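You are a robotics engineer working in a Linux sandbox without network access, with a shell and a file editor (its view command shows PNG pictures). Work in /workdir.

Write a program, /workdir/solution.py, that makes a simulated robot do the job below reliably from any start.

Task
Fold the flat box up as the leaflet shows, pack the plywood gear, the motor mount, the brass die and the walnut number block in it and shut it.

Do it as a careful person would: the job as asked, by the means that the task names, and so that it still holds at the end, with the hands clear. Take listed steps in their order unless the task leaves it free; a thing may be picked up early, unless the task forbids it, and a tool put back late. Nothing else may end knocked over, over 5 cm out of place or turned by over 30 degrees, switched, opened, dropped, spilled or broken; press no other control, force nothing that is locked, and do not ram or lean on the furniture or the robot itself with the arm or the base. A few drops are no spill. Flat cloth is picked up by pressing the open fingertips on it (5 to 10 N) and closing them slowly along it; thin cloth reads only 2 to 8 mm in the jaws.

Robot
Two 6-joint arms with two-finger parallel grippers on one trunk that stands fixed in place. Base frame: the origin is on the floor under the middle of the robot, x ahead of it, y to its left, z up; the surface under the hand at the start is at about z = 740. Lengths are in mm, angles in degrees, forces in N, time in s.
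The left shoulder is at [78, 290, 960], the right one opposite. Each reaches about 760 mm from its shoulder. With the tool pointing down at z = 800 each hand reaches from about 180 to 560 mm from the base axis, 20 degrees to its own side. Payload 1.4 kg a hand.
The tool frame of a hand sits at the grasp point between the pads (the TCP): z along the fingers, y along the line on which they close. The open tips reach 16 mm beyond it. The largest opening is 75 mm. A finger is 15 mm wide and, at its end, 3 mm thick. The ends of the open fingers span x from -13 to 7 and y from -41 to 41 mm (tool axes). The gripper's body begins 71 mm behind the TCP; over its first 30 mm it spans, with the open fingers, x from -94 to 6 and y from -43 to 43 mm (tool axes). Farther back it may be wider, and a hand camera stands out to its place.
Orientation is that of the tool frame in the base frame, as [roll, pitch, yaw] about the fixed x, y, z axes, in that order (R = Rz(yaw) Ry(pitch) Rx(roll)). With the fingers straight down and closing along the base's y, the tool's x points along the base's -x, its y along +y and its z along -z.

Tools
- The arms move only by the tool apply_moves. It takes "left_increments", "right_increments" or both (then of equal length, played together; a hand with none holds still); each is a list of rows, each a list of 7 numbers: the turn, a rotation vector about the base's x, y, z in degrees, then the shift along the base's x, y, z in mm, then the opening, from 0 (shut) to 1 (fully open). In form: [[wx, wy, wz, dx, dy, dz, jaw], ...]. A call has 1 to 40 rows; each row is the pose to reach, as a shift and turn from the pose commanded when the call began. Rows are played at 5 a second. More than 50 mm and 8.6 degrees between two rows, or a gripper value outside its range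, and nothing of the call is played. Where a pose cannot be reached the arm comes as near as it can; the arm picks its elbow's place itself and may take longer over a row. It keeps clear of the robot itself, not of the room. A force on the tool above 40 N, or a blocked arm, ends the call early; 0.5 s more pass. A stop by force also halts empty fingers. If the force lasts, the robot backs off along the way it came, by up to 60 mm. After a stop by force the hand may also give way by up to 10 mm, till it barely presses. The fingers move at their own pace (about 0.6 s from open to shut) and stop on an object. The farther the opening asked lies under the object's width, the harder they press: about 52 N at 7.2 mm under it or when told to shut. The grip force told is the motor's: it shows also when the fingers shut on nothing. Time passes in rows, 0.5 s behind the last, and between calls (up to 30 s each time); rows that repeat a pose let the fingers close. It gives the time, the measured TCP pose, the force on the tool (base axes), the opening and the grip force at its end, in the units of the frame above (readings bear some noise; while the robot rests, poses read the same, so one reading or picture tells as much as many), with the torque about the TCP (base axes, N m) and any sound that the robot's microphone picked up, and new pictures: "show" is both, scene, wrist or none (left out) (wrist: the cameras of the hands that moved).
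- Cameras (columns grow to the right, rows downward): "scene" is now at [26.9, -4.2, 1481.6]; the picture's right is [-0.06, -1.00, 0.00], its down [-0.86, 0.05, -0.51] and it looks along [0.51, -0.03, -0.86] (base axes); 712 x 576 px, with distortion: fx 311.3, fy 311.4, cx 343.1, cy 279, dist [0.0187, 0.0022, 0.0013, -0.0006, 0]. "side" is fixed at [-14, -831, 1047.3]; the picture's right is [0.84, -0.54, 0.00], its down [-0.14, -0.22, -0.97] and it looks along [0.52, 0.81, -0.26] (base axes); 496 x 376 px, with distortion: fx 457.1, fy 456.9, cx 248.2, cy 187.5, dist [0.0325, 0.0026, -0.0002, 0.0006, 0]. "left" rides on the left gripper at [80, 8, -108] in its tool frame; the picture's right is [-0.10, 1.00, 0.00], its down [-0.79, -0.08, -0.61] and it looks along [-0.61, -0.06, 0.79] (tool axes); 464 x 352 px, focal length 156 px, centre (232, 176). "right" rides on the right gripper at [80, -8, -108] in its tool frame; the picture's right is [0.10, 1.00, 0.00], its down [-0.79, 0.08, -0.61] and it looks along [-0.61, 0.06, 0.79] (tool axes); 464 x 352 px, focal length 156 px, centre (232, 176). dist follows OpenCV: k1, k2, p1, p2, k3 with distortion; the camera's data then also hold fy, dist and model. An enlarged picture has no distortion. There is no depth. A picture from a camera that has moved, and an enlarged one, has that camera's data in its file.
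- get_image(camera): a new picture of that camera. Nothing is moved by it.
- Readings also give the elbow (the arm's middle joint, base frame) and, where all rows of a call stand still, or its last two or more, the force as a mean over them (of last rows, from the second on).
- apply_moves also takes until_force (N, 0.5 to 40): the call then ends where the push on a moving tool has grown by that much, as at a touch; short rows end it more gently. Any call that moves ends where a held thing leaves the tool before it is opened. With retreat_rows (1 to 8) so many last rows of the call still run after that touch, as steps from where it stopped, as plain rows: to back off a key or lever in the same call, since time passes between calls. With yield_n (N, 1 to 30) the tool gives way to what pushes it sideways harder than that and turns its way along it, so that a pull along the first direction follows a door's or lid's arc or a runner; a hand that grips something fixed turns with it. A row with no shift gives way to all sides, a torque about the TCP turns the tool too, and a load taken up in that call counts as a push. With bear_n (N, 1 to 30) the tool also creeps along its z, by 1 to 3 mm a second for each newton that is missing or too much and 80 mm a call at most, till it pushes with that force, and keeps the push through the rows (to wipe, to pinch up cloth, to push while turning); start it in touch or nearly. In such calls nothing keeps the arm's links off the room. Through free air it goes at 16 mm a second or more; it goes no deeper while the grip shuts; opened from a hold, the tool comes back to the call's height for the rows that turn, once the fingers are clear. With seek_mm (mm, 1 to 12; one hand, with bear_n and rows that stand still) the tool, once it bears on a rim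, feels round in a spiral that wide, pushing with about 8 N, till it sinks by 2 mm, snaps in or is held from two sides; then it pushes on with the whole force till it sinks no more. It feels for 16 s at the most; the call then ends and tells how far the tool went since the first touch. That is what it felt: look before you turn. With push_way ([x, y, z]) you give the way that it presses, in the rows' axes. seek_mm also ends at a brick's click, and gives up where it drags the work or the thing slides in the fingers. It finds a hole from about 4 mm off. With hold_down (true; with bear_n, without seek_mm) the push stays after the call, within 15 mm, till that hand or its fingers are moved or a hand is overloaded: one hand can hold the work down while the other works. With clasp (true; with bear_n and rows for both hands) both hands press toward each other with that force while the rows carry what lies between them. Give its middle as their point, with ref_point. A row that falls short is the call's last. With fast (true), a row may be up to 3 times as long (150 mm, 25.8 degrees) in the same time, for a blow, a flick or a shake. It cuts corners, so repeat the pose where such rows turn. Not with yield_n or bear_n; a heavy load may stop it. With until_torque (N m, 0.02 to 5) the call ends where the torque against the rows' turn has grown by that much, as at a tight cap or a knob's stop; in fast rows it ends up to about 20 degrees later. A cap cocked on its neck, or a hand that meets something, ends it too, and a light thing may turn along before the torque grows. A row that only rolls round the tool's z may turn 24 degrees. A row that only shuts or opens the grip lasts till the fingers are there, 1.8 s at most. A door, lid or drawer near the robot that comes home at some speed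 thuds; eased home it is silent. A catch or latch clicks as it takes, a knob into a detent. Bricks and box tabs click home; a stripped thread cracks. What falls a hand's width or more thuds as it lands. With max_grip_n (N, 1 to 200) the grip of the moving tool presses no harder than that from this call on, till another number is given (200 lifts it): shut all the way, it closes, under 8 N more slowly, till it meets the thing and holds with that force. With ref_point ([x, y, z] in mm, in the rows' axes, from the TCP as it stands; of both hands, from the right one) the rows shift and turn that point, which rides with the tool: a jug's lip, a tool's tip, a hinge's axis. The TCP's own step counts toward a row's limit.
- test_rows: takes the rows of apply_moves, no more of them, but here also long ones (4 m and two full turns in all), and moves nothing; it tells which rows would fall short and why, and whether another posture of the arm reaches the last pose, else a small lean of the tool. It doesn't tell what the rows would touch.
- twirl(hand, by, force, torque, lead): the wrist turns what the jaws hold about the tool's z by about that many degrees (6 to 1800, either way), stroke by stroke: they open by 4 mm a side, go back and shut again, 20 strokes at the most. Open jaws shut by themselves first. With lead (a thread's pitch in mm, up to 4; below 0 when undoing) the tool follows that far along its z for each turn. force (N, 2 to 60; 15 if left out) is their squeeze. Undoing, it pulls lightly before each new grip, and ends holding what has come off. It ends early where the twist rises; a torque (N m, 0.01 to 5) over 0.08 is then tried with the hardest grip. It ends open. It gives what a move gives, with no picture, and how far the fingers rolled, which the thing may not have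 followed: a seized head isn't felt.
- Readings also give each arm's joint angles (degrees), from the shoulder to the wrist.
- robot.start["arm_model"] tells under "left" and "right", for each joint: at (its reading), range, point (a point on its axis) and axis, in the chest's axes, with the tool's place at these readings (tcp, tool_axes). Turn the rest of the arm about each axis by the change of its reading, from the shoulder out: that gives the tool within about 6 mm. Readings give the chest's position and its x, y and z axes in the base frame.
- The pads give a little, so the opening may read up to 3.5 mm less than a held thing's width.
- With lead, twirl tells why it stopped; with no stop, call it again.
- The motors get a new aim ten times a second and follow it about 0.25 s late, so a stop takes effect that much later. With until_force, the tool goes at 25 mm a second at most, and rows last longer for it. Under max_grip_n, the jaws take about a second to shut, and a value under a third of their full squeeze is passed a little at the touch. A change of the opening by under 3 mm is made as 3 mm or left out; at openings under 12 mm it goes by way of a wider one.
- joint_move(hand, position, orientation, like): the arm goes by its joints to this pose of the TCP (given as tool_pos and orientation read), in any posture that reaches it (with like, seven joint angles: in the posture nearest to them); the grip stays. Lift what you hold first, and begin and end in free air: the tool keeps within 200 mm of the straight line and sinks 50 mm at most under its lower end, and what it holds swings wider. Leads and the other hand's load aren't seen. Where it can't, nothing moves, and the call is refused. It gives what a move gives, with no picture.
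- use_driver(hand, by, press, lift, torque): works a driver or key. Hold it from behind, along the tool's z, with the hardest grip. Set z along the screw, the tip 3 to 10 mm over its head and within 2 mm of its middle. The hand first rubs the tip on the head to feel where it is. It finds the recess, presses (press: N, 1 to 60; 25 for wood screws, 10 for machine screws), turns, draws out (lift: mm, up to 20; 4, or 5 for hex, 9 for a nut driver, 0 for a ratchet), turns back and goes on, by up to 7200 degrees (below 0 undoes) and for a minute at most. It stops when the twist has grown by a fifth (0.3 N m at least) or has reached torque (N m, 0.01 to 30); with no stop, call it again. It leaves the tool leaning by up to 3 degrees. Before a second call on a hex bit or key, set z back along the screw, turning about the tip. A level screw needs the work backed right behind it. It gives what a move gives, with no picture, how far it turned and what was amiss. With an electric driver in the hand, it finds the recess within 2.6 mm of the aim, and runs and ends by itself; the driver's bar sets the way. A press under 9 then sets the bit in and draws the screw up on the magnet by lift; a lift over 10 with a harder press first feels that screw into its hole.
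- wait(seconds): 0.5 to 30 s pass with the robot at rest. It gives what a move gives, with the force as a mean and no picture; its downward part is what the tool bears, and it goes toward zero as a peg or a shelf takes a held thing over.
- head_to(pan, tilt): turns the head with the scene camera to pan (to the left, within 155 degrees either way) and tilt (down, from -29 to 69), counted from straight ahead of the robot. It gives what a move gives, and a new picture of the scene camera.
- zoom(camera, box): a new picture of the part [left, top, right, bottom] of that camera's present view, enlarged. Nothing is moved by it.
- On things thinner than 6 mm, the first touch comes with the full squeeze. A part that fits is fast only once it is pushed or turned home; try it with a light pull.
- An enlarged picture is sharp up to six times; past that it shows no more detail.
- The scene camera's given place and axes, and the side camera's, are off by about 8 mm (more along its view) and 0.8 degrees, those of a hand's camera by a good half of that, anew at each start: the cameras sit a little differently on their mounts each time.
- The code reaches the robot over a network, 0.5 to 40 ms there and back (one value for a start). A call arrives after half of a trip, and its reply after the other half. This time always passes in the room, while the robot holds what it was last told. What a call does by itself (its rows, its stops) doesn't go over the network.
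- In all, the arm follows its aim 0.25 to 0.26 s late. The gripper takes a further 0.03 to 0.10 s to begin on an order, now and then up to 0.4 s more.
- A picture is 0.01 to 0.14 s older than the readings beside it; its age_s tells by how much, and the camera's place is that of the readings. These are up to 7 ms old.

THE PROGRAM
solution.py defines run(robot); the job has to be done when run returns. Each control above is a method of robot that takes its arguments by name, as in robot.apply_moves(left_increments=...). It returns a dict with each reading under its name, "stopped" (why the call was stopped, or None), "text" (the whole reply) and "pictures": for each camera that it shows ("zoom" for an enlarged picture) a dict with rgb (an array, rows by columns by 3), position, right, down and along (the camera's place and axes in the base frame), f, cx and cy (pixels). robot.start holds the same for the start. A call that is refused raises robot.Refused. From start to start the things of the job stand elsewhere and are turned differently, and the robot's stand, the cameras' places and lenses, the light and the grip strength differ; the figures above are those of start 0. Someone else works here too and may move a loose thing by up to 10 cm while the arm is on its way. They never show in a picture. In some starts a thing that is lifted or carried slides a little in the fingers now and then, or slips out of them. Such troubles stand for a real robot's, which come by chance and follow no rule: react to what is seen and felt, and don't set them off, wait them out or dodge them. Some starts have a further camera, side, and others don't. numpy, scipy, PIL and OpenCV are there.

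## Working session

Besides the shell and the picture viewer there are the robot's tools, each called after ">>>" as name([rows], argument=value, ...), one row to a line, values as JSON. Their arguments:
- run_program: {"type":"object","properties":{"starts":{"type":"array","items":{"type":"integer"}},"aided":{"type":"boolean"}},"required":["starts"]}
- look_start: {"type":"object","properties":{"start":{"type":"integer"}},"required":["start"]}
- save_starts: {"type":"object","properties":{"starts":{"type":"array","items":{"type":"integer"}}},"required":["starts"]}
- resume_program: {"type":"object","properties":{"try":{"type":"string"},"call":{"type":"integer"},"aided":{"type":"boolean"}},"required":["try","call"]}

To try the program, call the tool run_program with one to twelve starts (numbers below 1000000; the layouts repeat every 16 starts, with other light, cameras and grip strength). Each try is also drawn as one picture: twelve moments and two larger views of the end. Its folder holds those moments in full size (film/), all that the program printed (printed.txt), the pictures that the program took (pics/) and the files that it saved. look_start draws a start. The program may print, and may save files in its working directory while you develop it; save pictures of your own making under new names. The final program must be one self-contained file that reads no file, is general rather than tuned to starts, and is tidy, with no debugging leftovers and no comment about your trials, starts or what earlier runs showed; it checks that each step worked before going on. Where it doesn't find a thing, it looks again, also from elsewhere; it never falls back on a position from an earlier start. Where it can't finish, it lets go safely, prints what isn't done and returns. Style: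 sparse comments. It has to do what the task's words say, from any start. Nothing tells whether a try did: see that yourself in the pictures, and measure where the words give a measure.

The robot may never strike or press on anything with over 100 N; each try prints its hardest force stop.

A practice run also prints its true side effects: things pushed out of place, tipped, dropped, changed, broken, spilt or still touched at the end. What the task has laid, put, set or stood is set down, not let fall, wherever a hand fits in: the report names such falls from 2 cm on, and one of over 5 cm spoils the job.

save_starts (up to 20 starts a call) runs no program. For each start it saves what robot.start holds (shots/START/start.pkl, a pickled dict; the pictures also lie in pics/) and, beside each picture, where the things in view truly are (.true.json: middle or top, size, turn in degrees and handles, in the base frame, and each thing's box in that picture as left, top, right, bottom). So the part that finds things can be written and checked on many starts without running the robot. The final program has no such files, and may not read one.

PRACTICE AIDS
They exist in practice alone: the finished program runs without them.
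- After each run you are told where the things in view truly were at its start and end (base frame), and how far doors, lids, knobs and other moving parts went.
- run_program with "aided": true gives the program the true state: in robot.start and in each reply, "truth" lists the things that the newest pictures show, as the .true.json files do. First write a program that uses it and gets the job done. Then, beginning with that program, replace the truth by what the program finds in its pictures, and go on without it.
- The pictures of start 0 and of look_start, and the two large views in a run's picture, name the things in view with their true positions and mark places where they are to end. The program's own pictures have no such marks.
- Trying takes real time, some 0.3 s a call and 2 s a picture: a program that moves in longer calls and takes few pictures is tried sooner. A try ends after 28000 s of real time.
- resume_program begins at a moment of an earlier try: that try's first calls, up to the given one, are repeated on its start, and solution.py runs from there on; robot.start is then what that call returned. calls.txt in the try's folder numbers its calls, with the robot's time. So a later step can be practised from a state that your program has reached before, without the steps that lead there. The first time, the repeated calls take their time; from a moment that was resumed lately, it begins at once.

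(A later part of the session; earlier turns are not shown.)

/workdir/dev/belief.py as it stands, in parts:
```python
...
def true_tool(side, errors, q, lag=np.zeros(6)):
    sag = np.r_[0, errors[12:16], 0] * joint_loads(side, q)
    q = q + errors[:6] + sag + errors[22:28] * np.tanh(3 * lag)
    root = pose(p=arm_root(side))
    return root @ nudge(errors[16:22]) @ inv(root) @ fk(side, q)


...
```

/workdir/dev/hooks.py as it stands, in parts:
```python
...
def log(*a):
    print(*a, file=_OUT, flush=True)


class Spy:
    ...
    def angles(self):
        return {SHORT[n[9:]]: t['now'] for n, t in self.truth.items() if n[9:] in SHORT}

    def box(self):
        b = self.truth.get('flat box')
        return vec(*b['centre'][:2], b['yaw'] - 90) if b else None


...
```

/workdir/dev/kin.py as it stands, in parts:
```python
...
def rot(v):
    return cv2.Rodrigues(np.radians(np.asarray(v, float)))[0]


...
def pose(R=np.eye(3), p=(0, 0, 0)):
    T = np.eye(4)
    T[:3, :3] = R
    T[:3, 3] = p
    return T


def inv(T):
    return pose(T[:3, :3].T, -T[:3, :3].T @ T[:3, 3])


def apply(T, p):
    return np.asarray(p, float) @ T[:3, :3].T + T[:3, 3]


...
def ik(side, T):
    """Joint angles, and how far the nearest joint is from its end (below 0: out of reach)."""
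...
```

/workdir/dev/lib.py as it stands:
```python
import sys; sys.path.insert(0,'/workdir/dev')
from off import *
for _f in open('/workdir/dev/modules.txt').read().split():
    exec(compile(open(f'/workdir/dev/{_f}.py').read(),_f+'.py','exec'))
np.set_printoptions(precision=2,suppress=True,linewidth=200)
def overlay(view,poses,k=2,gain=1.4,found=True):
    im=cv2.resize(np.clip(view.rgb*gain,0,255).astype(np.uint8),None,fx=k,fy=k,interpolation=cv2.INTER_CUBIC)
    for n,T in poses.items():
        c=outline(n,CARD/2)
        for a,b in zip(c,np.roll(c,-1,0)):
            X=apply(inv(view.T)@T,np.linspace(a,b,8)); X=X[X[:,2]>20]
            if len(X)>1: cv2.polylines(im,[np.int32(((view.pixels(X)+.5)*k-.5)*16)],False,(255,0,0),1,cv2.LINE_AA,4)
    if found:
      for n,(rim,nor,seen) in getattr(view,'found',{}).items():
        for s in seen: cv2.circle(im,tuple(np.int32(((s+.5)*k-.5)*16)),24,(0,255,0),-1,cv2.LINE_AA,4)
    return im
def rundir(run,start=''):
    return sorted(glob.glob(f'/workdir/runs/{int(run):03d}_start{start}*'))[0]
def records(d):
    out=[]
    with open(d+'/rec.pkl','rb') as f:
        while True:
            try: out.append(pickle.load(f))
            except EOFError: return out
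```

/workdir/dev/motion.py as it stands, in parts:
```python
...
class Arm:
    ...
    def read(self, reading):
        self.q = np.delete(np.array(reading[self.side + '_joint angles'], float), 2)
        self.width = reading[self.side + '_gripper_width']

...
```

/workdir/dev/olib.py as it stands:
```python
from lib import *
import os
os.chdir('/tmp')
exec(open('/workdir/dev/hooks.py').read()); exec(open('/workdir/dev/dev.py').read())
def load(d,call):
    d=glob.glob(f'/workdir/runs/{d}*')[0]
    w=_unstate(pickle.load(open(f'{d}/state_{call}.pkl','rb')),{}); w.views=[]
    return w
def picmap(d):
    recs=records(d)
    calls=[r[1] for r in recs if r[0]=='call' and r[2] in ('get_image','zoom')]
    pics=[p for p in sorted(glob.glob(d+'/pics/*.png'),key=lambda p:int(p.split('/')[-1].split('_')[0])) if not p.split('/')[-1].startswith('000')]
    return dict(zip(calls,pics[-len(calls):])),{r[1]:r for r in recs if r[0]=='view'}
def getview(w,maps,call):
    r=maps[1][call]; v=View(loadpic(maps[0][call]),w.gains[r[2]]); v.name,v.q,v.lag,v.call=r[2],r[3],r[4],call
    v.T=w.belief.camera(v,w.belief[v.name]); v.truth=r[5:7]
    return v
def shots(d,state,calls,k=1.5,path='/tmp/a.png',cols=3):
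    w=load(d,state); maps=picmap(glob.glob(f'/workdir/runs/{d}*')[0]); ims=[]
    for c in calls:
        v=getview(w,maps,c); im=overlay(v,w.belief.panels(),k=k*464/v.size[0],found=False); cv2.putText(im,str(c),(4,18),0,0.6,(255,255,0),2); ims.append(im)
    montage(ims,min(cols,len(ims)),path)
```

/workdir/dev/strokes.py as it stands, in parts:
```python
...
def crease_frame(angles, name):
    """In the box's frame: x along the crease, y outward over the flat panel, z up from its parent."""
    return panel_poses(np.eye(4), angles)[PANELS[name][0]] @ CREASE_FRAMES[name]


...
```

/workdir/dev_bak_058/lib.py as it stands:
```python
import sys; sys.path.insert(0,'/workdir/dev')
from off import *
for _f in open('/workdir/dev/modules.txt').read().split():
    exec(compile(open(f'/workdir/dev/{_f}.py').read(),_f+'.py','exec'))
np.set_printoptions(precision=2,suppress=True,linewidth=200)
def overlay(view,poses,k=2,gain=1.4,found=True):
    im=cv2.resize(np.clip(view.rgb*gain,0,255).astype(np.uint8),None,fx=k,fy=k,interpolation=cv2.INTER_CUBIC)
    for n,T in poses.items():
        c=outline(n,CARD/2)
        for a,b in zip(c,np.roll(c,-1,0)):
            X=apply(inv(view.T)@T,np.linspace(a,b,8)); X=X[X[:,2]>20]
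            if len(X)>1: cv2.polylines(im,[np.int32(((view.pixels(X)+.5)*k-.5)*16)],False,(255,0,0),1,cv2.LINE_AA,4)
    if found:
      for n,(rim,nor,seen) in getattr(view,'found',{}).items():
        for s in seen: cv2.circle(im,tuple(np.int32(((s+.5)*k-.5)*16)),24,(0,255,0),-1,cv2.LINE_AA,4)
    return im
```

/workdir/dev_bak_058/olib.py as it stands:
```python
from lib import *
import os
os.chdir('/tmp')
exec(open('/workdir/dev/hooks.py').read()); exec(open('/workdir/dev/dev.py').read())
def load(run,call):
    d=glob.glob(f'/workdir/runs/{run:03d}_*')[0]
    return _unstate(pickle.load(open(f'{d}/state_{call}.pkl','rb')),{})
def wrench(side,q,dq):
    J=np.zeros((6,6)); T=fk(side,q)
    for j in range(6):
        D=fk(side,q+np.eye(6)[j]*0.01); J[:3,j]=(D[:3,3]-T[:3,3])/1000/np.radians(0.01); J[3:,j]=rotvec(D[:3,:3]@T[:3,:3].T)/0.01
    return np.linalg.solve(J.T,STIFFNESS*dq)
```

```bash
cd /workdir/dev; export OMP_NUM_THREADS=1 OPENBLAS_NUM_THREADS=1; cat > ps.py <<'E'
from olib import *
rows=[]
for d in sorted(glob.glob('/workdir/runs/07[6-9]_start*')):
    t=open(d+'/log.txt').read()
    recs=records(d); calls={r[1]:r for r in recs if r[0]=='call'}; views=[r for r in recs if r[0]=='view']
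    for m in re.finditer(r"\[(\d+) t\d+ w\d+\] s\d+ \('prise', '(\S+)'\) (\w+)[^\n]*\n(?:[^\[][^\n]*\n)*?    m(\d+)",t):
        a,name,side,b=int(m[1]),m[2],m[3],int(m[4])
        if name=='top': continue
        mv=[c for n,c in calls.items() if a<n<=b and c[2]=='apply_moves' and c[3].get('max_grip_n')==16]
        if not mv: continue
        c=mv[0]; land=calls[c[1]-1]
        if land[2]!='apply_moves': continue
        v0=[v for v in views if v[1]<=land[1]][-1]; v1=[v for v in views if v[1]>b][1]
        a0,a1=v0[5].get(name,np.nan),v1[5].get(name,np.nan)
        st=sorted(int(re.findall(r'(\d+).pkl',f)[0]) for f in glob.glob(d+'/state_*.pkl'))
        w=load(d.split('/')[-1],min(s for s in st if s>=b))
        def tool(c):
            rep=c[4]; q=np.delete(np.array(rep[side+'_joint angles']),2); last=np.array(c[3][side+'_increments'][-1]); B=c[5][side]
            lag=q-ik(side,pose(rot(last[:3])@B[:3,:3],B[:3,3]+last[3:6]))[0]
            return inv(w.belief.box()@crease_frame(w.belief.angles(),name))@true_tool(side,w.belief[side],q,lag),rep[side+'_gripper_width'],q,lag,rep[side+'_contact_force'],rep[side+'_grip_force']
        T,wd,q,lag,F,g=tool(land); T2,wd2,q2,lag2,F2,g2=tool(c)
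        tips=apply(T,[(0,wd/2,16),(0,-wd/2,16)]); tips=tips[np.argsort(tips[:,1])]
        tips2=apply(T2,[(0,wd2/2,16),(0,-wd2/2,16)]); tips2=tips2[np.argsort(tips2[:,1])]
        mv=np.linalg.norm(v1[6][:2]-v0[6][:2])
        rows.append((d[-11:],a,name,side[0],a0,a1,np.degrees(np.arcsin(T[0,2])),np.degrees(np.arcsin(-T[1,2])),T[0,0],tips,tips2,wd2,g2,F[2],F2[2],mv,q,lag))
pickle.dump(rows,open('/tmp/ps.pkl','wb'))
for r in rows:
    if r[4]<6 and (r[5]<22 or 'v' in sys.argv):
        print(r[0],r[1],r[2],r[3],'%.0f>%.0f pitch %.0f roll %.1f flip %.0f'%r[4:9],'x%.0f'%r[9][0,0],'in',r[9][0,1:],'out',r[9][1,1:],'end',r[10][0,1:],'w%.0f g%.0f F%.0f,%.0f mv%.0f'%r[11:16])
flat=[r for r in rows if r[4]<6]
print(len(flat),sum(r[5]>=22 for r in flat))
for n in ('side+','side-','wing+','wing-','flap'):
    f=[r for r in flat if r[2]==n]; print(n,len(f),sum(r[5]>=22 for r in f),sum(r[5]<8 for r in f))
E
python3 ps.py
```

```text
076_start32 47 side+ r 0>16 pitch -0 roll 3.4 flip -1 x-27 in [-16.6   2.6] out [57.9 -1.8] end [-7.4  2.4] w46 g0 F22,10 mv1
076_start32 81 side- r 0>11 pitch 1 roll 2.7 flip 1 x58 in [-13.6   0. ] out [60.5 -3.5] end [-8.6  1.7] w46 g0 F22,14 mv1
076_start32 324 flap r 0>22 pitch -0 roll 2.4 flip 1 x-2 in [-15.7   0.6] out [52.  -2.2] end [-8.9  1.4] w39 g0 F22,9 mv3
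076_start32 348 wing+ r 0>3 pitch -11 roll 3.1 flip -1 x-221 in [-19.8   2.5] out [48.5 -1.1] end [-11.1   3.4] w39 g0 F20,8 mv3
076_start32 356 wing+ r 3>13 pitch -12 roll 3.0 flip -1 x-222 in [-17.1   2.5] out [50.1 -1.2] end [-6.2  3.5] w38 g0 F22,7 mv0
076_start32 388 wing- r 0>17 pitch 0 roll 2.9 flip 1 x227 in [-17.4  -0.6] out [50.3 -4. ] end [-9.5 -0.2] w38 g0 F24,15 mv2
076_start33 47 side+ l 0>9 pitch -25 roll 2.8 flip -1 x55 in [-15.5   4.6] out [59.3  0.8] end [-2.8  3.1] w47 g0 F15,9 mv1
076_start33 57 side- r 0>16 pitch -0 roll 3.2 flip 1 x28 in [-17.9  -1. ] out [56.4 -5.2] end [-8.9  0.9] w47 g0 F22,11 mv2
076_start33 389 wing+ r 0>0 pitch -12 roll 3.1 flip -1 x-210 in [-16.5   2.2] out [51.4 -1.4] end [-8.7  2.8] w36 g0 F21,6 mv2
076_start33 404 wing- r 0>1 pitch -0 roll 3.3 flip 1 x224 in [-18.5  -2.2] out [48.7 -6.1] end [-13.1   2.2] w36 g0 F21,11 mv1
076_start33 414 wing+ r 0>11 pitch -12 roll 3.0 flip -1 x-211 in [-18.1   2.2] out [51.6 -1.4] end [-6.3  3.4] w37 g0 F19,6 mv2
076_start33 425 wing- r 1>3 pitch -0 roll 3.3 flip 1 x224 in [-20.7  -2.4] out [48.  -6.3] end [-12.5   1.6] w36 g0 F22,9 mv1
076_start33 435 wing- r 3>3 pitch 1 roll 3.1 flip 1 x227 in [-18.5  -2.2] out [50.2 -5.9] end [-11.5   1.9] w39 g0 F21,10 mv5
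076_start33 445 wing- r 3>10 pitch -1 roll 3.4 flip 1 x236 in [-19.3  -1.8] out [49.3 -5.9] end [-12.2   2.5] w38 g0 F21,9 mv6
076_start34 48 side- r 0>15 pitch -1 roll 3.6 flip 1 x-6 in [-19.8   0.1] out [54.6 -4.6] end [-7.5  1.2] w46 g0 F22,11 mv0
076_start34 131 side+ r 0>20 pitch 12 roll 2.2 flip -1 x-30 in [-14.7   1.3] out [59.7 -1.7] end [-6.7  1.2] w47 g0 F22,12 mv3
076_start34 411 flap r 0>17 pitch -0 roll 3.4 flip 1 x-2 in [-18.9   2. ] out [49. -2.] end [-7.3  2.3] w36 g0 F20,7 mv1
076_start34 435 wing+ r 1>20 pitch 1 roll 2.3 flip -1 x-195 in [-16.8   0.1] out [51.9 -2.6] end [-8.1  2.2] w38 g0 F20,7 mv2
076_start34 463 wing- r 1>20 pitch 1 roll 2.9 flip 1 x226 in [-17.4  -0.5] out [50.5 -3.9] end [-6.4  1.4] w38 g0 F22,13 mv3
076_start35 47 side+ r 0>16 pitch 0 roll 1.9 flip -1 x58 in [-12.   -0.7] out [62.9 -3.2] end [-8.2 -0.1] w44 g0 F21,10 mv1
076_start35 78 side- r 0>8 pitch 1 roll 2.7 flip 1 x4 in [-15.1  -2.1] out [59.2 -5.6] end [-9.8  0.3] w46 g0 F21,12 mv2
076_start36 47 side- r 0>21 pitch -0 roll 3.0 flip 1 x-28 in [-19.5   0.3] out [55.2 -3.6] end [-12.3   1.9] w46 g0 F21,14 mv1
076_start36 112 side+ r 0>15 pitch 12 roll 2.3 flip -1 x-1 in [-11.5   1.6] out [62.5 -1.4] end [-6.1  1.9] w45 g0 F25,9 mv1
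076_start36 360 flap r 0>18 pitch -0 roll 3.2 flip 1 x26 in [-17.4   0.1] out [50.8 -3.8] end [-9.5  1. ] w38 g0 F20,10 mv2
076_start36 386 wing+ r 0>18 pitch 1 roll 2.6 flip -1 x-220 in [-16.4  -0.5] out [52.3 -3.6] end [-9.2  1.2] w39 g0 F22,8 mv3
076_start36 418 wing- r 1>6 pitch -1 roll 3.1 flip 1 x208 in [-19.9  -1.9] out [48.5 -5.6] end [-10.7   0.1] w39 g0 F21,8 mv0
076_start37 47 side+ r 0>16 pitch 0 roll 3.1 flip -1 x1 in [-15.9   0.7] out [58.5 -3.4] end [-12.5   0.8] w44 g0 F20,10 mv1
076_start37 80 side- r 0>1 pitch 1 roll 2.3 flip 1 x3 in [-10.8  -2.1] out [64.1 -5.1] end [-9.9  0.6] w47 g0 F21,11 mv4
076_start37 88 side- r 1>11 pitch 0 roll 3.0 flip 1 x-0 in [-13.9  -1.1] out [60.5 -5. ] end [-10.4   0.1] w44 g0 F20,11 mv2
076_start37 326 flap r 0>18 pitch -0 roll 3.1 flip 1 x23 in [-17.1   0.6] out [50.4 -3.1] end [-6.1  0.9] w36 g0 F20,8 mv0
076_start37 357 wing+ r 1>3 pitch -11 roll 3.0 flip -1 x-221 in [-20.1   1.8] out [48.6 -1.7] end [-9.9  1.9] w38 g0 F19,6 mv2
076_start37 370 wing+ r 3>4 pitch -12 roll 2.9 flip -1 x-222 in [-17.9   1.9] out [49.3 -1.6] end [-6.9  1.7] w38 g0 F19,7 mv2
076_start37 381 wing+ r 4>5 pitch -11 roll 2.5 flip -1 x-221 in [-16.9   1.4] out [50.6 -1.8] end [-8.9  1.8] w38 g0 F17,6 mv2
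076_start37 395 wing+ r 5>5 pitch -11 roll 2.4 flip -1 x-207 in [-18.2   0.9] out [49.4 -1.9] end [-9.7  1.9] w37 g0 F17,6 mv2
076_start37 405 wing+ r 5>6 pitch -11 roll 2.2 flip -1 x-207 in [-18.9   0.5] out [49.1 -2.1] end [-9.2  1.4] w37 g0 F17,7 mv3
076_start37 417 wing- r 1>0 pitch -1 roll 3.5 flip 1 x225 in [-18.9  -1.6] out [49.  -5.7] end [-10.8  -0.8] w37 g0 F20,10 mv1
076_start37 427 wing- r 0>9 pitch -0 roll 3.3 flip 1 x223 in [-17.3  -1.9] out [50.6 -5.8] end [-12.5  -1.1] w38 g0 F22,11 mv1
076_start38 47 side+ r 0>3 pitch -0 roll 2.8 flip -1 x27 in [-12.8  -0.2] out [61.7 -3.8] end [-5.8  0.7] w44 g0 F20,10 mv1
076_start38 56 side+ r 3>12 pitch -0 roll 3.2 flip -1 x26 in [-17.7  -0.8] out [57. -5.] end [-7.2  0.3] w46 g0 F22,10 mv4
076_start38 88 side- r 0>2 pitch 0 roll 2.3 flip 1 x2 in [-11.7  -2.1] out [62.5 -5.1] end [-7.9  0.9] w46 g0 F21,10 mv1
076_start38 96 side- r 2>2 pitch -0 roll 3.2 flip 1 x-1 in [-15.9  -0.8] out [58.5 -5. ] end [-6.9  0.7] w46 g0 F21,9 mv3
076_start38 112 side- r 2>3 pitch 0 roll 2.4 flip 1 x2 in [-12.3  -2.4] out [61.8 -5.5] end [-9.5  0.5] w47 g0 F18,10 mv0
076_start38 120 side- r 3>3 pitch -0 roll 3.3 flip 1 x-27 in [-15.1  -2. ] out [59.6 -6.2] end [-6.5 -0.6] w46 g0 F19,10 mv1
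076_start38 130 side- r 3>8 pitch 0 roll 2.7 flip 1 x-1 in [-15.   -2.1] out [59.4 -5.5] end [-5.7  0.3] w45 g0 F19,9 mv5
076_start38 391 flap r 0>19 pitch -0 roll 2.4 flip 1 x-0 in [-15.3  -1.5] out [52.4 -4.3] end [-5.9  1.1] w36 g0 F19,8 mv2
076_start38 417 wing+ r 0>9 pitch -11 roll 2.6 flip -1 x-219 in [-17.8   0.4] out [49.9 -2.6] end [-5.7  2. ] w36 g0 F19,7 mv2
076_start38 466 wing- r 1>7 pitch 1 roll 2.8 flip 1 x226 in [-18.4  -3. ] out [50.  -6.4] end [-11.6  -1.2] w36 g0 F20,14 mv1
076_start39 47 side+ r 0>4 pitch -0 roll 3.2 flip -1 x55 in [-15.6   2.1] out [58.3 -2.1] end [-8.9  1.9] w47 g0 F20,12 mv1
076_start39 56 side+ r 4>17 pitch -0 roll 3.3 flip -1 x54 in [-17.7   2.5] out [56.8 -1.9] end [-5.8  2.7] w44 g0 F25,11 mv0
076_start39 76 side- r 0>2 pitch 0 roll 3.4 flip 1 x-26 in [-17.4   1.2] out [57.2 -3.3] end [-9.8  1.6] w47 g0 F22,13 mv2
076_start39 84 side- r 2>15 pitch -0 roll 3.4 flip 1 x-28 in [-16.1   0.9] out [58.3 -3.5] end [-5.7  1.6] w45 g0 F21,9 mv2
076_start39 678 flap r 0>17 pitch 0 roll 2.5 flip 1 x28 in [-15.4  -0.2] out [52.1 -3.1] end [-11.3   1.2] w36 g0 F22,12 mv4
076_start39 702 wing- r 0>16 pitch -0 roll 2.8 flip 1 x196 in [-18.5  -0.5] out [50.2 -3.9] end [-11.4   1.4] w37 g0 F22,7 mv2
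076_start39 746 wing+ r 1>14 pitch 0 roll 2.1 flip -1 x-227 in [-14.7   0.2] out [54.  -2.3] end [-8.5  3. ] w36 g0 F20,8 mv2
076_start40 48 side- l 0>19 pitch -1 roll 2.6 flip -1 x-2 in [-16.8  -1.5] out [57.9 -4.9] end [-11.8   1.7] w44 g0 F23,14 mv2
076_start42 47 side+ r 0>0 pitch -12 roll 1.5 flip -1 x55 in [-6.5  0.5] out [67.9 -1.8] end [-8.1  1.3] w45 g0 F19,11 mv3
076_start42 56 side+ r 0>0 pitch -12 roll 3.0 flip -1 x54 in [-14.8   1.9] out [60.  -2.1] end [-8.  1.] w46 g0 F20,11 mv1
076_start42 64 side+ r 0>0 pitch -12 roll 3.0 flip -1 x55 in [-15.1   1.8] out [59.3 -2.2] end [-7.2  1.3] w46 g0 F22,11 mv1
076_start42 72 side+ r 0>0 pitch -12 roll 3.1 flip -1 x53 in [-16.8   2.3] out [57.6 -1.9] end [-7.4  1.4] w44 g0 F21,9 mv1
076_start42 80 side+ r 0>0 pitch -12 roll 3.1 flip -1 x55 in [-16.2   2.4] out [58.5 -1.7] end [-7.5  1.3] w45 g0 F19,11 mv1
076_start42 88 side+ r 0>0 pitch -12 roll 3.0 flip -1 x54 in [-15.6   2.3] out [58.8 -1.8] end [-7.4  1.3] w44 g0 F21,9 mv1
076_start42 96 side+ r 0>9 pitch -12 roll 3.2 flip -1 x54 in [-15.8   1.9] out [58.6 -2.2] end [-4.1  1.1] w45 g0 F19,9 mv1
076_start42 112 side- r 0>2 pitch 0 roll 2.8 flip 1 x2 in [-15.3  -1.3] out [59.1 -4.8] end [-8.7  1.8] w47 g0 F20,11 mv1
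076_start42 120 side- r 2>4 pitch -0 roll 3.2 flip 1 x0 in [-16.2  -0.5] out [58.2 -4.7] end [-7.6  1.8] w44 g0 F22,11 mv2
076_start42 128 side- r 4>4 pitch 0 roll 3.5 flip 1 x1 in [-17.1  -0.7] out [57.3 -5.2] end [-7.5  1.7] w46 g0 F22,10 mv4
076_start42 136 side- r 4>4 pitch -0 roll 3.2 flip 1 x1 in [-17.2  -0.8] out [57.2 -5. ] end [-9.6  1.8] w45 g0 F21,11 mv3
076_start42 144 side- r 4>4 pitch -0 roll 3.5 flip 1 x-26 in [-18.   -0.6] out [56.4 -5.1] end [-7.6  1.5] w44 g0 F21,10 mv3
076_start42 152 side- r 4>4 pitch 12 roll 3.3 flip 1 x-28 in [-17.9  -0.4] out [56.1 -4.9] end [-8.3  1.4] w46 g0 F20,10 mv1
076_start42 160 side- r 4>4 pitch 0 roll 3.5 flip 1 x-54 in [-19.   -1.3] out [55.4 -5.8] end [-8.7  0.8] w45 g0 F22,12 mv1
076_start42 168 side- r 4>10 pitch -12 roll 3.4 flip 1 x-25 in [-18.    0.1] out [56.  -4.4] end [-8.1  2.4] w46 g0 F24,11 mv3
076_start42 434 flap r 0>14 pitch -0 roll 2.4 flip 1 x-25 in [-15.4  -1. ] out [52.5 -3.9] end [-5.3 -0.2] w38 g0 F20,10 mv1
076_start42 460 wing- r 0>0 pitch -0 roll 3.4 flip 1 x197 in [-21.   -2.5] out [47.7 -6.6] end [-16.9  -1.8] w37 g0 F20,15 mv3
076_start42 468 wing- r 0>0 pitch -0 roll 3.4 flip 1 x197 in [-18.1  -2. ] out [49. -6.] end [-16.1  -1.5] w37 g0 F20,15 mv1
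076_start42 476 wing+ r 1>0 pitch -11 roll 2.0 flip -1 x-193 in [-13.6   0.2] out [53.8 -2.1] end [-10.1   1.8] w38 g0 F20,7 mv2
076_start42 484 wing- r 0>0 pitch 0 roll 3.3 flip 1 x203 in [-17.1  -2.3] out [50.2 -6.2] end [-16.6  -1.5] w37 g0 F20,15 mv4
076_start42 492 wing- r 0>1 pitch -0 roll 3.3 flip 1 x211 in [-18.6  -2.6] out [48.7 -6.5] end [-15.4  -1.1] w37 g0 F23,12 mv2
076_start42 502 wing- r 1>2 pitch -0 roll 3.2 flip 1 x235 in [-19.3  -2.3] out [48.8 -6.1] end [-15.4  -0.7] w37 g0 F21,11 mv5
076_start42 513 wing- r 2>5 pitch -0 roll 3.5 flip 1 x223 in [-18.6  -2. ] out [48.8 -6.1] end [-16.   -0.8] w37 g0 F22,12 mv4
076_start42 523 wing- r 5>8 pitch -0 roll 3.4 flip 1 x211 in [-20.   -2.3] out [47.3 -6.3] end [-13.1  -0.9] w37 g0 F22,12 mv6
076_start42 614 wing+ r 1>16 pitch 1 roll 2.2 flip -1 x-222 in [-14.6  -1. ] out [53.5 -3.6] end [-7.4  0.9] w36 g0 F19,6 mv1
076_start43 47 side+ r 0>19 pitch 12 roll 2.1 flip -1 x-55 in [-13.6  -0.1] out [61.1 -3.1] end [-7.6  0.5] w45 g0 F22,8 mv3
076_start43 80 side- r 0>15 pitch -11 roll 2.7 flip 1 x59 in [-15.   -0.4] out [59.7 -4. ] end [-6.7 -0.6] w44 g0 F21,13 mv1
076_start43 344 wing+ r 0>1 pitch -11 roll 3.4 flip -1 x-219 in [-18.8  -0.2] out [49.7 -4.2] end [-13.3   2.4] w37 g0 F17,7 mv1
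076_start43 359 wing+ r 1>4 pitch -12 roll 3.5 flip -1 x-210 in [-18.3   0.2] out [49.  -4.2] end [-14.1   2.4] w37 g0 F17,7 mv2
076_start43 370 wing+ r 4>19 pitch -12 roll 3.4 flip -1 x-209 in [-17.9  -0. ] out [50.6 -4. ] end [-9.6  2.3] w37 g0 F16,7 mv2
076_start43 396 wing- r 1>12 pitch 0 roll 3.0 flip 1 x227 in [-18.3  -0.6] out [50.2 -4.2] end [-10.   -0.1] w38 g0 F22,11 mv2
077_start32 47 wing- r 0>13 pitch -0 roll 3.6 flip 1 x197 in [-20.4   2. ] out [47.4 -2.3] end [-10.3   2.2] w38 g0 F26,14 mv3
077_start43 47 wing- r 0>12 pitch 1 roll 2.8 flip 1 x225 in [-17.7  -1.9] out [51.2 -5.3] end [-11.1  -1.1] w38 g0 F20,12 mv2
077_start43 107 wing+ r 0>15 pitch -0 roll 3.1 flip -1 x-201 in [-20.2  -1.2] out [48.6 -5. ] end [-11.3   0.3] w36 g0 F15,6 mv6
078_start39 47 side+ r 0>0 pitch -0 roll 3.3 flip -1 x56 in [-16.6   2.4] out [57.4 -1.9] end [-9.8  1.9] w46 g0 F22,11 mv1
078_start39 56 side+ r 0>14 pitch -0 roll 3.2 flip -1 x54 in [-17.9   2.4] out [56.5 -1.7] end [-8.2  2. ] w44 g0 F24,10 mv1
078_start39 82 side- r 0>20 pitch 1 roll 2.4 flip 1 x-25 in [-14.5   0.2] out [59.8 -2.9] end [-8.6  1.6] w44 g0 F23,11 mv2
078_start39 577 wing+ r 1>15 pitch 0 roll 2.6 flip -1 x-221 in [-16.9   0.7] out [51.  -2.4] end [-7.   2.6] w38 g0 F18,8 mv1
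078_start39 629 wing- r 1>14 pitch 1 roll 3.3 flip 1 x227 in [-20.1  -0.8] out [47.8 -4.8] end [-9.3  2. ] w36 g0 F23,8 mv0
078_start48 47 side+ r 0>3 pitch -0 roll 3.2 flip -1 x0 in [-11.4  -1. ] out [62.8 -5.1] end [-5.2 -1. ] w46 g0 F20,10 mv2
078_start48 56 side+ r 3>16 pitch -0 roll 3.1 flip -1 x-1 in [-15.3  -0.9] out [58.7 -4.9] end [-5.1 -0.1] w46 g0 F21,10 mv1
078_start48 80 side- r 0>10 pitch 1 roll 2.3 flip 1 x60 in [-13.1  -2.2] out [61.5 -5.2] end [-9.2  0.1] w44 g0 F24,13 mv1
078_start48 337 flap r 0>20 pitch -0 roll 2.5 flip 1 x24 in [-14.6   0.1] out [53.1 -3. ] end [-5.6  0.5] w38 g0 F20,9 mv1
078_start48 361 wing+ r 0>12 pitch 1 roll 2.1 flip -1 x-222 in [-15.4  -0.7] out [53.2 -3.2] end [-8.7  1.6] w37 g0 F19,7 mv3
078_start48 409 wing- r 0>10 pitch 0 roll 3.3 flip 1 x225 in [-19.5  -1.5] out [48.8 -5.4] end [-12.1  -1.4] w37 g0 F23,14 mv0
078_start49 47 side+ l 0>5 pitch -24 roll 2.6 flip -1 x57 in [-15.8   2.4] out [58.6 -0.5] end [-8.   3.2] w45 g0 F16,8 mv4
078_start49 56 side- r -0>20 pitch 1 roll 3.5 flip 1 x30 in [-25.1  -0.1] out [49.2 -4.7] end [-13.8   1.6] w44 g0 F22,13 mv0
078_start49 81 side+ l 6>18 pitch -24 roll 2.4 flip -1 x56 in [-15.7   1.7] out [59.2 -1.4] end [-1.8  1.9] w44 g0 F17,8 mv1
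078_start49 319 wing+ r 0>0 pitch -12 roll 3.1 flip -1 x-222 in [-18.2   1.4] out [50.3 -2.2] end [-10.3   1.7] w39 g0 F16,6 mv2
078_start49 327 wing+ r 0>1 pitch -12 roll 3.0 flip -1 x-222 in [-17.6   1.4] out [52.1 -2.4] end [-9.6  1.7] w38 g0 F17,7 mv2
078_start49 340 wing+ r 1>14 pitch -11 roll 3.1 flip -1 x-209 in [-17.9   1.5] out [49.5 -2.4] end [-4.9  1.6] w37 g0 F17,5 mv1
078_start49 391 wing- r 0>1 pitch 0 roll 3.1 flip 1 x226 in [-19.   -2.9] out [49.5 -6.6] end [-15.7  -1. ] w38 g0 F21,11 mv2
078_start49 401 wing- r 1>12 pitch -0 roll 3.3 flip 1 x223 in [-18.9  -2.5] out [48.9 -6.4] end [-15.3  -0.4] w36 g0 F21,9 mv3
078_start50 48 side- r 0>14 pitch -1 roll 3.8 flip 1 x-5 in [-20.4   0.7] out [53.9 -4.2] end [-10.    1.1] w44 g0 F21,11 mv0
078_start50 143 side+ r 0>20 pitch 12 roll 2.3 flip -1 x-29 in [-15.1   1.4] out [59.4 -1.8] end [-9.7 -0.1] w45 g0 F22,12 mv2
078_start50 385 wing+ r 0>10 pitch -11 roll 2.7 flip -1 x-206 in [-18.2   2.1] out [50.5 -1. ] end [-9.2  2.8] w37 g0 F22,6 mv3
078_start50 439 wing- r 0>21 pitch 0 roll 3.1 flip 1 x199 in [-18.6   0.3] out [49.2 -3.4] end [-8.9  0.2] w36 g0 F23,14 mv2
078_start51 47 side+ r 0>18 pitch -0 roll 3.1 flip -1 x54 in [-15.5   1.1] out [58.9 -2.9] end [-5.7  0.2] w46 g0 F21,10 mv2
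078_start51 74 side- r 0>6 pitch 1 roll 2.7 flip 1 x5 in [-16.1  -3. ] out [58.4 -6.5] end [-9.1  0.6] w47 g0 F19,13 mv1
078_start53 49 side+ r 0>0 pitch -1 roll 2.0 flip -1 x-4 in [-6.3 -2.4] out [67.8 -4.9] end [-6.3  0.6] w44 g0 F22,11 mv3
078_start53 58 side+ r 0>13 pitch -0 roll 3.2 flip -1 x-0 in [-15.2  -0.5] out [58.9 -4.7] end [-9.7  0.5] w45 g0 F21,11 mv1
078_start53 92 side- r 0>2 pitch 0 roll 2.3 flip 1 x3 in [-11.6  -3. ] out [63.2 -6. ] end [-10.4  -1. ] w46 g0 F19,11 mv4
078_start53 100 side- r 2>13 pitch 0 roll 3.1 flip 1 x2 in [-16.3  -3. ] out [58.4 -7.1] end [-7.9 -1.3] w45 g0 F19,9 mv1
078_start53 431 flap r 0>17 pitch 12 roll 2.4 flip 1 x47 in [-16.4   0.6] out [51.  -2.1] end [-7.2  2.5] w36 g0 F18,8 mv2
078_start53 455 wing- r 0>0 pitch -0 roll 3.3 flip 1 x210 in [-20.   -2.5] out [48.4 -6.5] end [-13.3  -0.1] w38 g0 F22,15 mv1
078_start53 465 wing- r 0>1 pitch -0 roll 3.4 flip 1 x210 in [-19.7  -2. ] out [48.5 -6. ] end [-12.2  -0.1] w37 g0 F20,12 mv2
078_start53 473 wing+ r 0>13 pitch -12 roll 3.0 flip -1 x-208 in [-18.    2.1] out [49.4 -1.5] end [-7.3  2.9] w37 g0 F19,6 mv2
078_start53 481 wing- r 0>14 pitch 0 roll 2.9 flip 1 x214 in [-16.6  -2.2] out [50.9 -5.6] end [-13.2  -0.2] w38 g0 F22,13 mv2
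078_start56 47 side- l 0>17 pitch -0 roll 2.2 flip -1 x-1 in [-15.7  -2.9] out [59.1 -5.8] end [-11.2   0.1] w45 g0 F21,14 mv2
078_start56 345 wing+ r 0>15 pitch -11 roll 3.4 flip -1 x-220 in [-19.3   2.6] out [48.8 -1.4] end [-7.2  2.7] w36 g0 F17,6 mv1
078_start56 389 wing- r 0>16 pitch 0 roll 3.1 flip 1 x224 in [-18.7  -2.3] out [49. -6.] end [-11.3  -0.4] w39 g0 F20,9 mv1
078_start57 48 side+ r 0>2 pitch -12 roll 3.2 flip -1 x29 in [-17.6   3.5] out [57.  -0.6] end [-6.6  4.3] w45 g0 F22,6 mv3
078_start57 57 side+ r 2>9 pitch -12 roll 3.3 flip -1 x55 in [-17.3   4. ] out [57.3 -0.4] end [-3.1  4. ] w46 g0 F21,7 mv0
078_start57 103 side- r 0>2 pitch -0 roll 3.2 flip 1 x-1 in [-15.8   0.2] out [58.4 -3.9] end [-12.1   0.2] w45 g0 F22,13 mv2
078_start57 119 side- r 2>2 pitch 1 roll 2.6 flip 1 x6 in [-13.   -0.4] out [60.9 -3.7] end [-10.8  -0.1] w45 g0 F21,13 mv1
078_start57 127 side- r 2>9 pitch -0 roll 3.3 flip 1 x-1 in [-17.6  -0.1] out [56.7 -4.4] end [-12.1  -0.4] w45 g0 F21,14 mv1
078_start57 426 flap r 0>0 pitch -0 roll 2.5 flip 1 x-25 in [-13.7   0.6] out [54.  -2.4] end [-11.9   0.8] w36 g0 F18,13 mv4
078_start57 437 flap r 0>20 pitch 0 roll 2.3 flip 1 x-25 in [-16.3   0.1] out [51.6 -2.6] end [-8.5  1. ] w38 g0 F20,12 mv2
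078_start57 463 wing+ r 0>0 pitch -12 roll 3.0 flip -1 x-209 in [-19.8   2.5] out [48.1 -1. ] end [-13.1   2.7] w37 g0 F15,6 mv1
078_start57 478 wing+ r 0>0 pitch -12 roll 3.1 flip -1 x-195 in [-17.6   2.6] out [52.3 -1.3] end [-10.2   3.1] w38 g0 F20,6 mv2
078_start57 490 wing+ r 0>1 pitch -12 roll 3.0 flip -1 x-198 in [-18.8   2.5] out [51.  -1.3] end [-8.   3.2] w38 g0 F19,7 mv2
078_start57 510 wing- r 0>10 pitch -0 roll 2.9 flip 1 x221 in [-18.5  -0.6] out [49.4 -4.1] end [-10.6   1.1] w37 g0 F24,9 mv2
078_start57 575 wing+ r 3>13 pitch 1 roll 2.6 flip -1 x-222 in [-15.5   0.5] out [53.2 -2.7] end [-6.7  2.1] w38 g0 F22,7 mv1
078_start60 47 side- r 0>16 pitch 0 roll 3.6 flip 1 x-55 in [-21.9  -2. ] out [52.4 -6.6] end [-11.   -0.3] w45 g0 F18,11 mv0
078_start60 149 side+ r 0>0 pitch -12 roll 1.8 flip -1 x56 in [-10.2  -2.3] out [64.6 -4.9] end [-7.4 -1.8] w46 g0 F19,13 mv3
078_start60 157 side+ r 0>15 pitch -12 roll 2.9 flip -1 x56 in [-15.3  -1.3] out [58.8 -5.2] end [-1.8 -1.7] w44 g0 F19,12 mv3
078_start60 396 flap r 0>0 pitch -0 roll 2.5 flip 1 x-24 in [-13.8  -1.7] out [53.7 -4.6] end [-11.  -1.] w38 g0 F17,12 mv1
078_start60 404 flap r 0>20 pitch 0 roll 3.0 flip 1 x-23 in [-19.   -1.1] out [48.4 -4.6] end [-5.9 -0.7] w39 g0 F16,10 mv5
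078_start60 430 wing- r 0>18 pitch -0 roll 3.2 flip 1 x196 in [-19.8  -3. ] out [48.1 -6.8] end [-14.3  -1.7] w39 g0 F22,10 mv1
078_start60 495 wing+ r 1>18 pitch -0 roll 2.6 flip -1 x-198 in [-15.6  -0.7] out [52.3 -3.7] end [-5.8  0.9] w39 g0 F17,7 mv2
078_start61 48 side+ r 0>17 pitch 0 roll 2.6 flip -1 x28 in [-13.4  -0.7] out [61.2 -4.1] end [-8.5  0.2] w47 g0 F22,11 mv1
078_start61 83 side- r 0>7 pitch -0 roll 2.3 flip 1 x-0 in [-11.6  -0.3] out [62.4 -3.2] end [-7.9  0.3] w44 g0 F20,11 mv2
078_start61 492 flap r 0>18 pitch -0 roll 2.4 flip 1 x-2 in [-16.7   0.2] out [51.1 -2.7] end [-9.6  1.4] w36 g0 F23,8 mv4
078_start61 516 wing+ r 0>9 pitch 1 roll 2.2 flip -1 x-198 in [-16.9  -0.6] out [51.9 -3.3] end [-9.9  2.4] w36 g0 F20,6 mv2
078_start61 569 wing- r 1>12 pitch 0 roll 2.7 flip 1 x227 in [-16.3  -0.4] out [51.8 -3.6] end [-10.9  -0.8] w38 g0 F21,15 mv2
078_start63 47 side+ r 0>2 pitch 0 roll 2.6 flip -1 x-0 in [-14.    1.3] out [60.7 -2. ] end [-8.3  2.3] w45 g0 F22,12 mv3
078_start63 56 side+ r 2>20 pitch 0 roll 3.1 flip -1 x0 in [-15.2   2.2] out [58.9 -1.7] end [-4.7  2.8] w46 g0 F22,10 mv5
078_start63 91 side- r 0>1 pitch -0 roll 2.3 flip 1 x1 in [-11.4  -0.4] out [62.9 -3.4] end [-8.8  2.3] w45 g0 F22,12 mv2
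078_start63 99 side- r 1>21 pitch -0 roll 3.1 flip 1 x-0 in [-16.6   0.6] out [57.5 -3.4] end [-6.7  2.6] w44 g0 F23,11 mv2
078_start63 363 flap r 0>0 pitch -0 roll 2.3 flip 1 x0 in [-12.7   0.7] out [54.8 -2. ] end [-9.3  2.9] w36 g0 F24,11 mv4
078_start63 399 wing+ r 0>5 pitch -12 roll 3.1 flip -1 x-209 in [-19.4   2.3] out [48.9 -1.1] end [-9.5  2.4] w37 g0 F17,6 mv3
078_start63 414 wing+ r 5>6 pitch -12 roll 3.2 flip -1 x-209 in [-19.    2.5] out [48.5 -1.1] end [-8.2  2.7] w36 g0 F20,5 mv3
078_start63 425 wing+ r 6>6 pitch -12 roll 3.3 flip -1 x-210 in [-19.1   2.3] out [48.4 -1.5] end [-10.2   2.4] w38 g0 F19,6 mv2
078_start63 435 wing- r 0>0 pitch -1 roll 3.4 flip 1 x198 in [-19.5  -0.2] out [49.2 -4.2] end [-10.8   1. ] w38 g0 F21,13 mv3
078_start63 445 wing+ r 6>13 pitch -12 roll 3.2 flip -1 x-209 in [-19.3   2.5] out [48.2 -1.1] end [-6.8  3.6] w37 g0 F19,5 mv1
078_start78 47 side+ r -0>15 pitch -0 roll 3.3 flip -1 x53 in [-14.3   1.5] out [60.1 -2.8] end [-5.8  1.9] w47 g0 F22,11 mv0
078_start78 80 side- r 0>17 pitch 1 roll 2.4 flip 1 x4 in [-13.3  -0.4] out [61.1 -3.5] end [-7.6  1.7] w46 g0 F21,11 mv2
078_start78 385 wing+ r 0>8 pitch -12 roll 2.6 flip -1 x-224 in [-18.   2.] out [50.8 -1.2] end [-10.2   2.1] w37 g0 F17,7 mv2
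078_start78 439 wing- r 1>15 pitch 0 roll 3.1 flip 1 x212 in [-18.7  -0.4] out [49.2 -4. ] end [-11.1   0.5] w37 g0 F21,10 mv0
079_start66 47 side- r 0>2 pitch -0 roll 3.0 flip 1 x-4 in [-16.1   1. ] out [57.7 -2.9] end [-9.5  2.3] w47 g0 F24,14 mv3
079_start66 57 side- r 2>19 pitch -0 roll 2.7 flip 1 x-1 in [-14.8   0.6] out [59.3 -2.9] end [-7.4  2.9] w47 g0 F20,12 mv1
079_start66 366 wing+ r 0>9 pitch -12 roll 2.5 flip -1 x-209 in [-16.7   3. ] out [51.7  0.2] end [-11.4   3.6] w38 g0 F24,6 mv3
079_start67 48 side+ r 0>12 pitch 0 roll 1.8 flip -1 x56 in [-10.7  -2.7] out [64.2 -5.1] end [-6.2 -1. ] w46 g0 F20,10 mv1
079_start67 84 side- r 0>2 pitch 1 roll 2.9 flip 1 x5 in [-15.3  -3.3] out [59.5 -7.1] end [-8.8 -0.8] w46 g0 F18,10 mv1
079_start67 92 side- r 2>10 pitch -0 roll 3.4 flip 1 x-0 in [-18.3  -2.5] out [56.1 -7. ] end [-7.4  0. ] w44 g0 F20,11 mv6
079_start67 447 wing+ r 0>13 pitch 0 roll 2.4 flip -1 x-197 in [-14.7  -0.2] out [53.5 -3. ] end [-8.   1.3] w38 g0 F22,7 mv2
079_start67 491 wing- r 1>10 pitch 0 roll 3.2 flip 1 x227 in [-18.1  -1.8] out [50.  -5.6] end [-12.   -1.3] w36 g0 F23,12 mv0
079_start68 47 side- r 0>12 pitch -0 roll 3.1 flip 1 x-29 in [-18.8  -0.3] out [55.8 -4.4] end [-12.4   0.6] w45 g0 F22,11 mv1
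079_start68 114 side+ r 0>0 pitch -0 roll 3.1 flip -1 x53 in [-11.3  -0.5] out [63.4 -4.5] end [-12.1   1.1] w47 g0 F22,13 mv1
079_start68 385 flap r 0>21 pitch 0 roll 2.2 flip 1 x-1 in [-15.3   0.3] out [52.7 -2.3] end [-8.4  1.9] w37 g0 F20,10 mv1
079_start68 412 wing+ r 0>0 pitch -12 roll 3.2 flip -1 x-207 in [-19.9   2.9] out [48.6 -0.7] end [-11.6   4.1] w37 g0 F18,8 mv3
079_start68 427 wing+ r 0>16 pitch -12 roll 3.1 flip -1 x-196 in [-20.4   3.2] out [49.4 -0.7] end [-7.2  4. ] w37 g0 F18,7 mv0
079_start68 486 wing- r 1>4 pitch 0 roll 3.1 flip 1 x226 in [-18.2  -0.7] out [50.4 -4.4] end [-10.9   0.8] w39 g0 F23,7 mv2
079_start68 498 wing- r 4>7 pitch 0 roll 2.9 flip 1 x223 in [-17.1  -0.3] out [51.5 -3.8] end [-10.6   1.1] w37 g0 F22,5 mv1
079_start69 47 side+ r 0>18 pitch -0 roll 2.9 flip -1 x-0 in [-13.7   0.4] out [61.1 -3.4] end [-7.3  1.6] w45 g0 F21,12 mv1
079_start69 82 side- r 0>1 pitch 1 roll 2.2 flip 1 x4 in [-11.5  -2.9] out [63.4 -5.8] end [-9.5  0.4] w46 g0 F22,11 mv4
079_start69 90 side- r 1>15 pitch -0 roll 3.2 flip 1 x0 in [-16.6  -1.2] out [57.7 -5.4] end [-9.   0.2] w45 g0 F20,10 mv1
079_start69 388 wing+ r 0>0 pitch -12 roll 2.8 flip -1 x-210 in [-18.8   1.7] out [50.  -1.6] end [-11.8   3. ] w37 g0 F21,8 mv3
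079_start69 398 wing+ r 0>13 pitch -11 roll 1.9 flip -1 x-208 in [-15.6   0.6] out [52.4 -1.8] end [-9.7  3. ] w37 g0 F19,7 mv2
079_start69 444 wing- r 1>15 pitch 0 roll 2.9 flip 1 x228 in [-16.8  -2. ] out [51.5 -5.4] end [-11.6  -0.1] w36 g0 F20,13 mv1
079_start70 47 side+ r 0>0 pitch -0 roll 1.8 flip -1 x26 in [-6.7 -0.9] out [68.1 -3.3] end [-5.9  0.9] w45 g0 F22,12 mv3
079_start70 55 side+ r 0>13 pitch -0 roll 3.1 flip -1 x27 in [-15.6   0.7] out [58.8 -3.4] end [-3.1  1.7] w44 g0 F23,10 mv2
079_start70 87 side- r 0>9 pitch 0 roll 2.5 flip 1 x2 in [-13.1  -1.7] out [61.6 -4.9] end [-7.8  0.5] w47 g0 F20,12 mv1
079_start70 459 flap r 0>16 pitch -0 roll 2.4 flip 1 x-26 in [-17.1  -0.5] out [50.6 -3.3] end [-10.5   0.9] w38 g0 F19,9 mv4
079_start70 503 wing+ r 0>3 pitch -11 roll 3.2 flip -1 x-195 in [-18.3   1.7] out [50.2 -2.3] end [-6.1  1.8] w37 g0 F18,7 mv1
079_start70 511 wing- r 0>0 pitch 0 roll 2.8 flip 1 x226 in [-16.4  -2. ] out [50.7 -5.4] end [-10.7  -1.7] w39 g0 F20,13 mv1
079_start70 530 wing+ r 3>13 pitch -11 roll 3.2 flip -1 x-194 in [-19.    1.4] out [49.6 -2.3] end [-4.3  2.2] w37 g0 F18,7 mv1
079_start70 580 wing- r 1>2 pitch 0 roll 3.1 flip 1 x227 in [-16.4  -2.1] out [51.7 -5.7] end [-11.7  -2.4] w39 g0 F21,13 mv1
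079_start70 588 wing- r 2>16 pitch -1 roll 3.2 flip 1 x223 in [-19.1  -2. ] out [50.9 -5.9] end [-10.9  -1.8] w37 g0 F21,12 mv2
079_start71 48 side+ r 0>16 pitch 0 roll 3.1 flip -1 x55 in [-16.5   0.4] out [58.  -3.5] end [-8.9  0.7] w46 g0 F21,12 mv1
079_start71 69 side- r 0>6 pitch 0 roll 3.1 flip 1 x-26 in [-15.7   0.3] out [58.8 -3.7] end [-8.8  1.1] w44 g0 F23,11 mv1
079_start71 77 side- r 6>17 pitch 0 roll 2.8 flip 1 x-25 in [-15.9  -0.1] out [58.6 -3.8] end [-7.9  1. ] w45 g0 F23,10 mv8
079_start71 496 wing- r 0>7 pitch -0 roll 3.4 flip 1 x222 in [-19.8   0.1] out [48.5 -3.9] end [-10.    1.4] w39 g0 F23,10 mv2
079_start71 577 wing+ r 1>16 pitch 0 roll 2.3 flip -1 x-211 in [-16.5   0.7] out [52.3 -2.1] end [-8.7  1.8] w38 g0 F24,7 mv1
079_start72 47 side- l 0>18 pitch -1 roll 2.9 flip -1 x0 in [-18.9  -1.9] out [55.3 -5.7] end [-12.1  -0.2] w46 g0 F20,12 mv2
079_start72 381 wing+ r 0>16 pitch 1 roll 2.3 flip -1 x-194 in [-14.6   0.7] out [53.3 -2. ] end [-6.3  2.7] w38 g0 F18,7 mv2
079_start72 437 wing- r 1>11 pitch 0 roll 3.0 flip 1 x226 in [-16.9  -2.3] out [51.2 -5.8] end [-12.3   0.5] w38 g0 F22,9 mv1
079_start73 50 side+ r 0>8 pitch -12 roll 3.2 flip -1 x29 in [-17.6   3.3] out [56.6 -0.8] end [-6.9  3.2] w45 g0 F21,8 mv3
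079_start73 81 side- r 0>2 pitch -0 roll 3.5 flip 1 x1 in [-16.7  -0. ] out [57.7 -4.5] end [-11.4   0.4] w45 g0 F23,17 mv2
079_start73 89 side- r 2>10 pitch -0 roll 3.5 flip 1 x0 in [-17.3  -0.9] out [57.2 -5.5] end [-10.7  -0.1] w47 g0 F23,13 mv4
079_start73 458 wing- r 0>3 pitch 13 roll 2.8 flip 1 x224 in [-18.6   1.2] out [50.1 -2.5] end [-12.4   2.4] w38 g0 F20,10 mv1
079_start73 468 wing- r 3>6 pitch -0 roll 3.1 flip 1 x197 in [-18.9  -0.6] out [49.  -4.3] end [-12.8   1.8] w37 g0 F24,10 mv1
079_start73 478 wing- r 6>14 pitch 0 roll 3.2 flip 1 x198 in [-18.6  -0.1] out [48.9 -4. ] end [-12.5   1.7] w38 g0 F23,8 mv8
079_start73 527 wing+ r 1>14 pitch -0 roll 2.7 flip -1 x-211 in [-16.7   0.7] out [51.2 -2.5] end [-9.   1.8] w38 g0 F19,7 mv2
079_start74 47 side+ r 0>0 pitch -12 roll 1.1 flip -1 x55 in [-6.   1.5] out [68.4 -0.5] end [-6.7  2.8] w44 g0 F21,11 mv3
079_start74 56 side+ r 0>9 pitch -12 roll 3.1 flip -1 x55 in [-15.    3.1] out [59.4 -1. ] end [-2.8  2.4] w45 g0 F22,12 mv1
079_start74 85 side- r 0>0 pitch 0 roll 2.2 flip 1 x2 in [-12.8  -1.8] out [62.  -4.7] end [-7.8  2.8] w44 g0 F20,11 mv1
079_start74 94 side- r 0>0 pitch -0 roll 3.5 flip 1 x0 in [-16.4  -0.8] out [57.9 -5.4] end [-7.1  2.6] w45 g0 F21,10 mv2
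079_start74 102 side- r 0>0 pitch -0 roll 3.4 flip 1 x1 in [-16.9  -1.4] out [57.5 -5.8] end [-7.9  2.1] w46 g0 F22,12 mv1
079_start74 110 side- r 0>1 pitch -0 roll 3.3 flip 1 x-28 in [-18.   -1.4] out [56.8 -5.7] end [-7.4  1.7] w45 g0 F19,11 mv1
079_start74 118 side- r 1>3 pitch -0 roll 3.3 flip 1 x-27 in [-16.9  -1.8] out [57.4 -6.1] end [-7.   1.9] w44 g0 F20,11 mv2
079_start74 126 side- r 3>3 pitch -0 roll 3.4 flip 1 x1 in [-18.2  -0.8] out [56.5 -5.3] end [-7.2  1.9] w47 g0 F22,12 mv4
079_start74 134 side- r 3>4 pitch -0 roll 3.5 flip 1 x1 in [-18.3  -1.1] out [56.1 -5.7] end [-8.   1.8] w46 g0 F22,11 mv2
079_start74 142 side- r 4>3 pitch 0 roll 3.4 flip 1 x-28 in [-17.3  -1.6] out [57. -6.] end [-7.   1.3] w44 g0 F21,13 mv4
079_start74 150 side- r 3>4 pitch 12 roll 3.0 flip 1 x-30 in [-17.2  -1.1] out [56.8 -5.2] end [-6.   1.7] w46 g0 F21,11 mv1
079_start74 158 side- r 4>6 pitch -0 roll 3.4 flip 1 x-27 in [-18.2  -1.7] out [55.9 -6.2] end [-6.8  1.2] w47 g0 F21,12 mv3
079_start74 166 side- r 6>5 pitch 12 roll 3.2 flip 1 x-57 in [-17.8  -1.6] out [56.6 -5.9] end [-6.6  1.5] w44 g0 F20,11 mv1
079_start74 174 side- r 5>5 pitch -0 roll 3.4 flip 1 x-0 in [-16.5  -1.1] out [57.6 -5.5] end [-7.   1.8] w44 g0 F19,11 mv4
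079_start75 92 side- r 0>18 pitch -12 roll 3.0 flip 1 x58 in [-16.4   0.6] out [58.  -3.4] end [-10.3  -0.9] w47 g0 F24,13 mv1
079_start75 490 wing+ r 0>12 pitch -12 roll 3.7 flip -1 x-209 in [-19.3   1.4] out [49.1 -2.9] end [-15.2   4.7] w37 g0 F20,8 mv1
079_start75 549 wing- r 1>19 pitch -0 roll 3.3 flip 1 x223 in [-19.3   0.4] out [49.3 -3.5] end [-7.7  1.3] w39 g0 F24,8 mv1
079_start76 131 side+ l 0>17 pitch -24 roll 2.8 flip -1 x56 in [-15.    0.3] out [59.7 -3.5] end [-6.1  0.8] w46 g0 F16,13 mv1
079_start76 436 wing+ r 1>20 pitch -12 roll 2.9 flip -1 x-222 in [-17.8   2. ] out [50.1 -1.7] end [-6.3  2.1] w37 g0 F19,7 mv1
079_start77 47 side+ r 0>12 pitch 0 roll 2.7 flip -1 x27 in [-13.1   0.2] out [61.1 -3.3] end [-8.2  1.2] w45 g0 F22,11 mv2
079_start77 79 side- r 0>14 pitch -0 roll 2.4 flip 1 x1 in [-12.1  -0.2] out [62.5 -3.3] end [-9.6  0.7] w45 g0 F20,12 mv2
079_start77 312 flap r 0>16 pitch -0 roll 2.4 flip 1 x-3 in [-15.5   0.8] out [52.2 -2. ] end [-11.7   2.4] w36 g0 F21,8 mv2
079_start77 336 wing+ r 1>14 pitch -11 roll 3.1 flip -1 x-219 in [-19.1   2.4] out [48.6 -1. ] end [-8.3  4. ] w38 g0 F20,8 mv1
079_start77 393 wing- r 1>10 pitch 1 roll 2.8 flip 1 x228 in [-17.6  -0.1] out [50.3 -3.4] end [-10.8   1.3] w38 g0 F22,16 mv4
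260 27
side+ 53 6 18
side- 69 2 37
wing+ 52 0 22
wing- 52 3 23
flap 34 16 3
```

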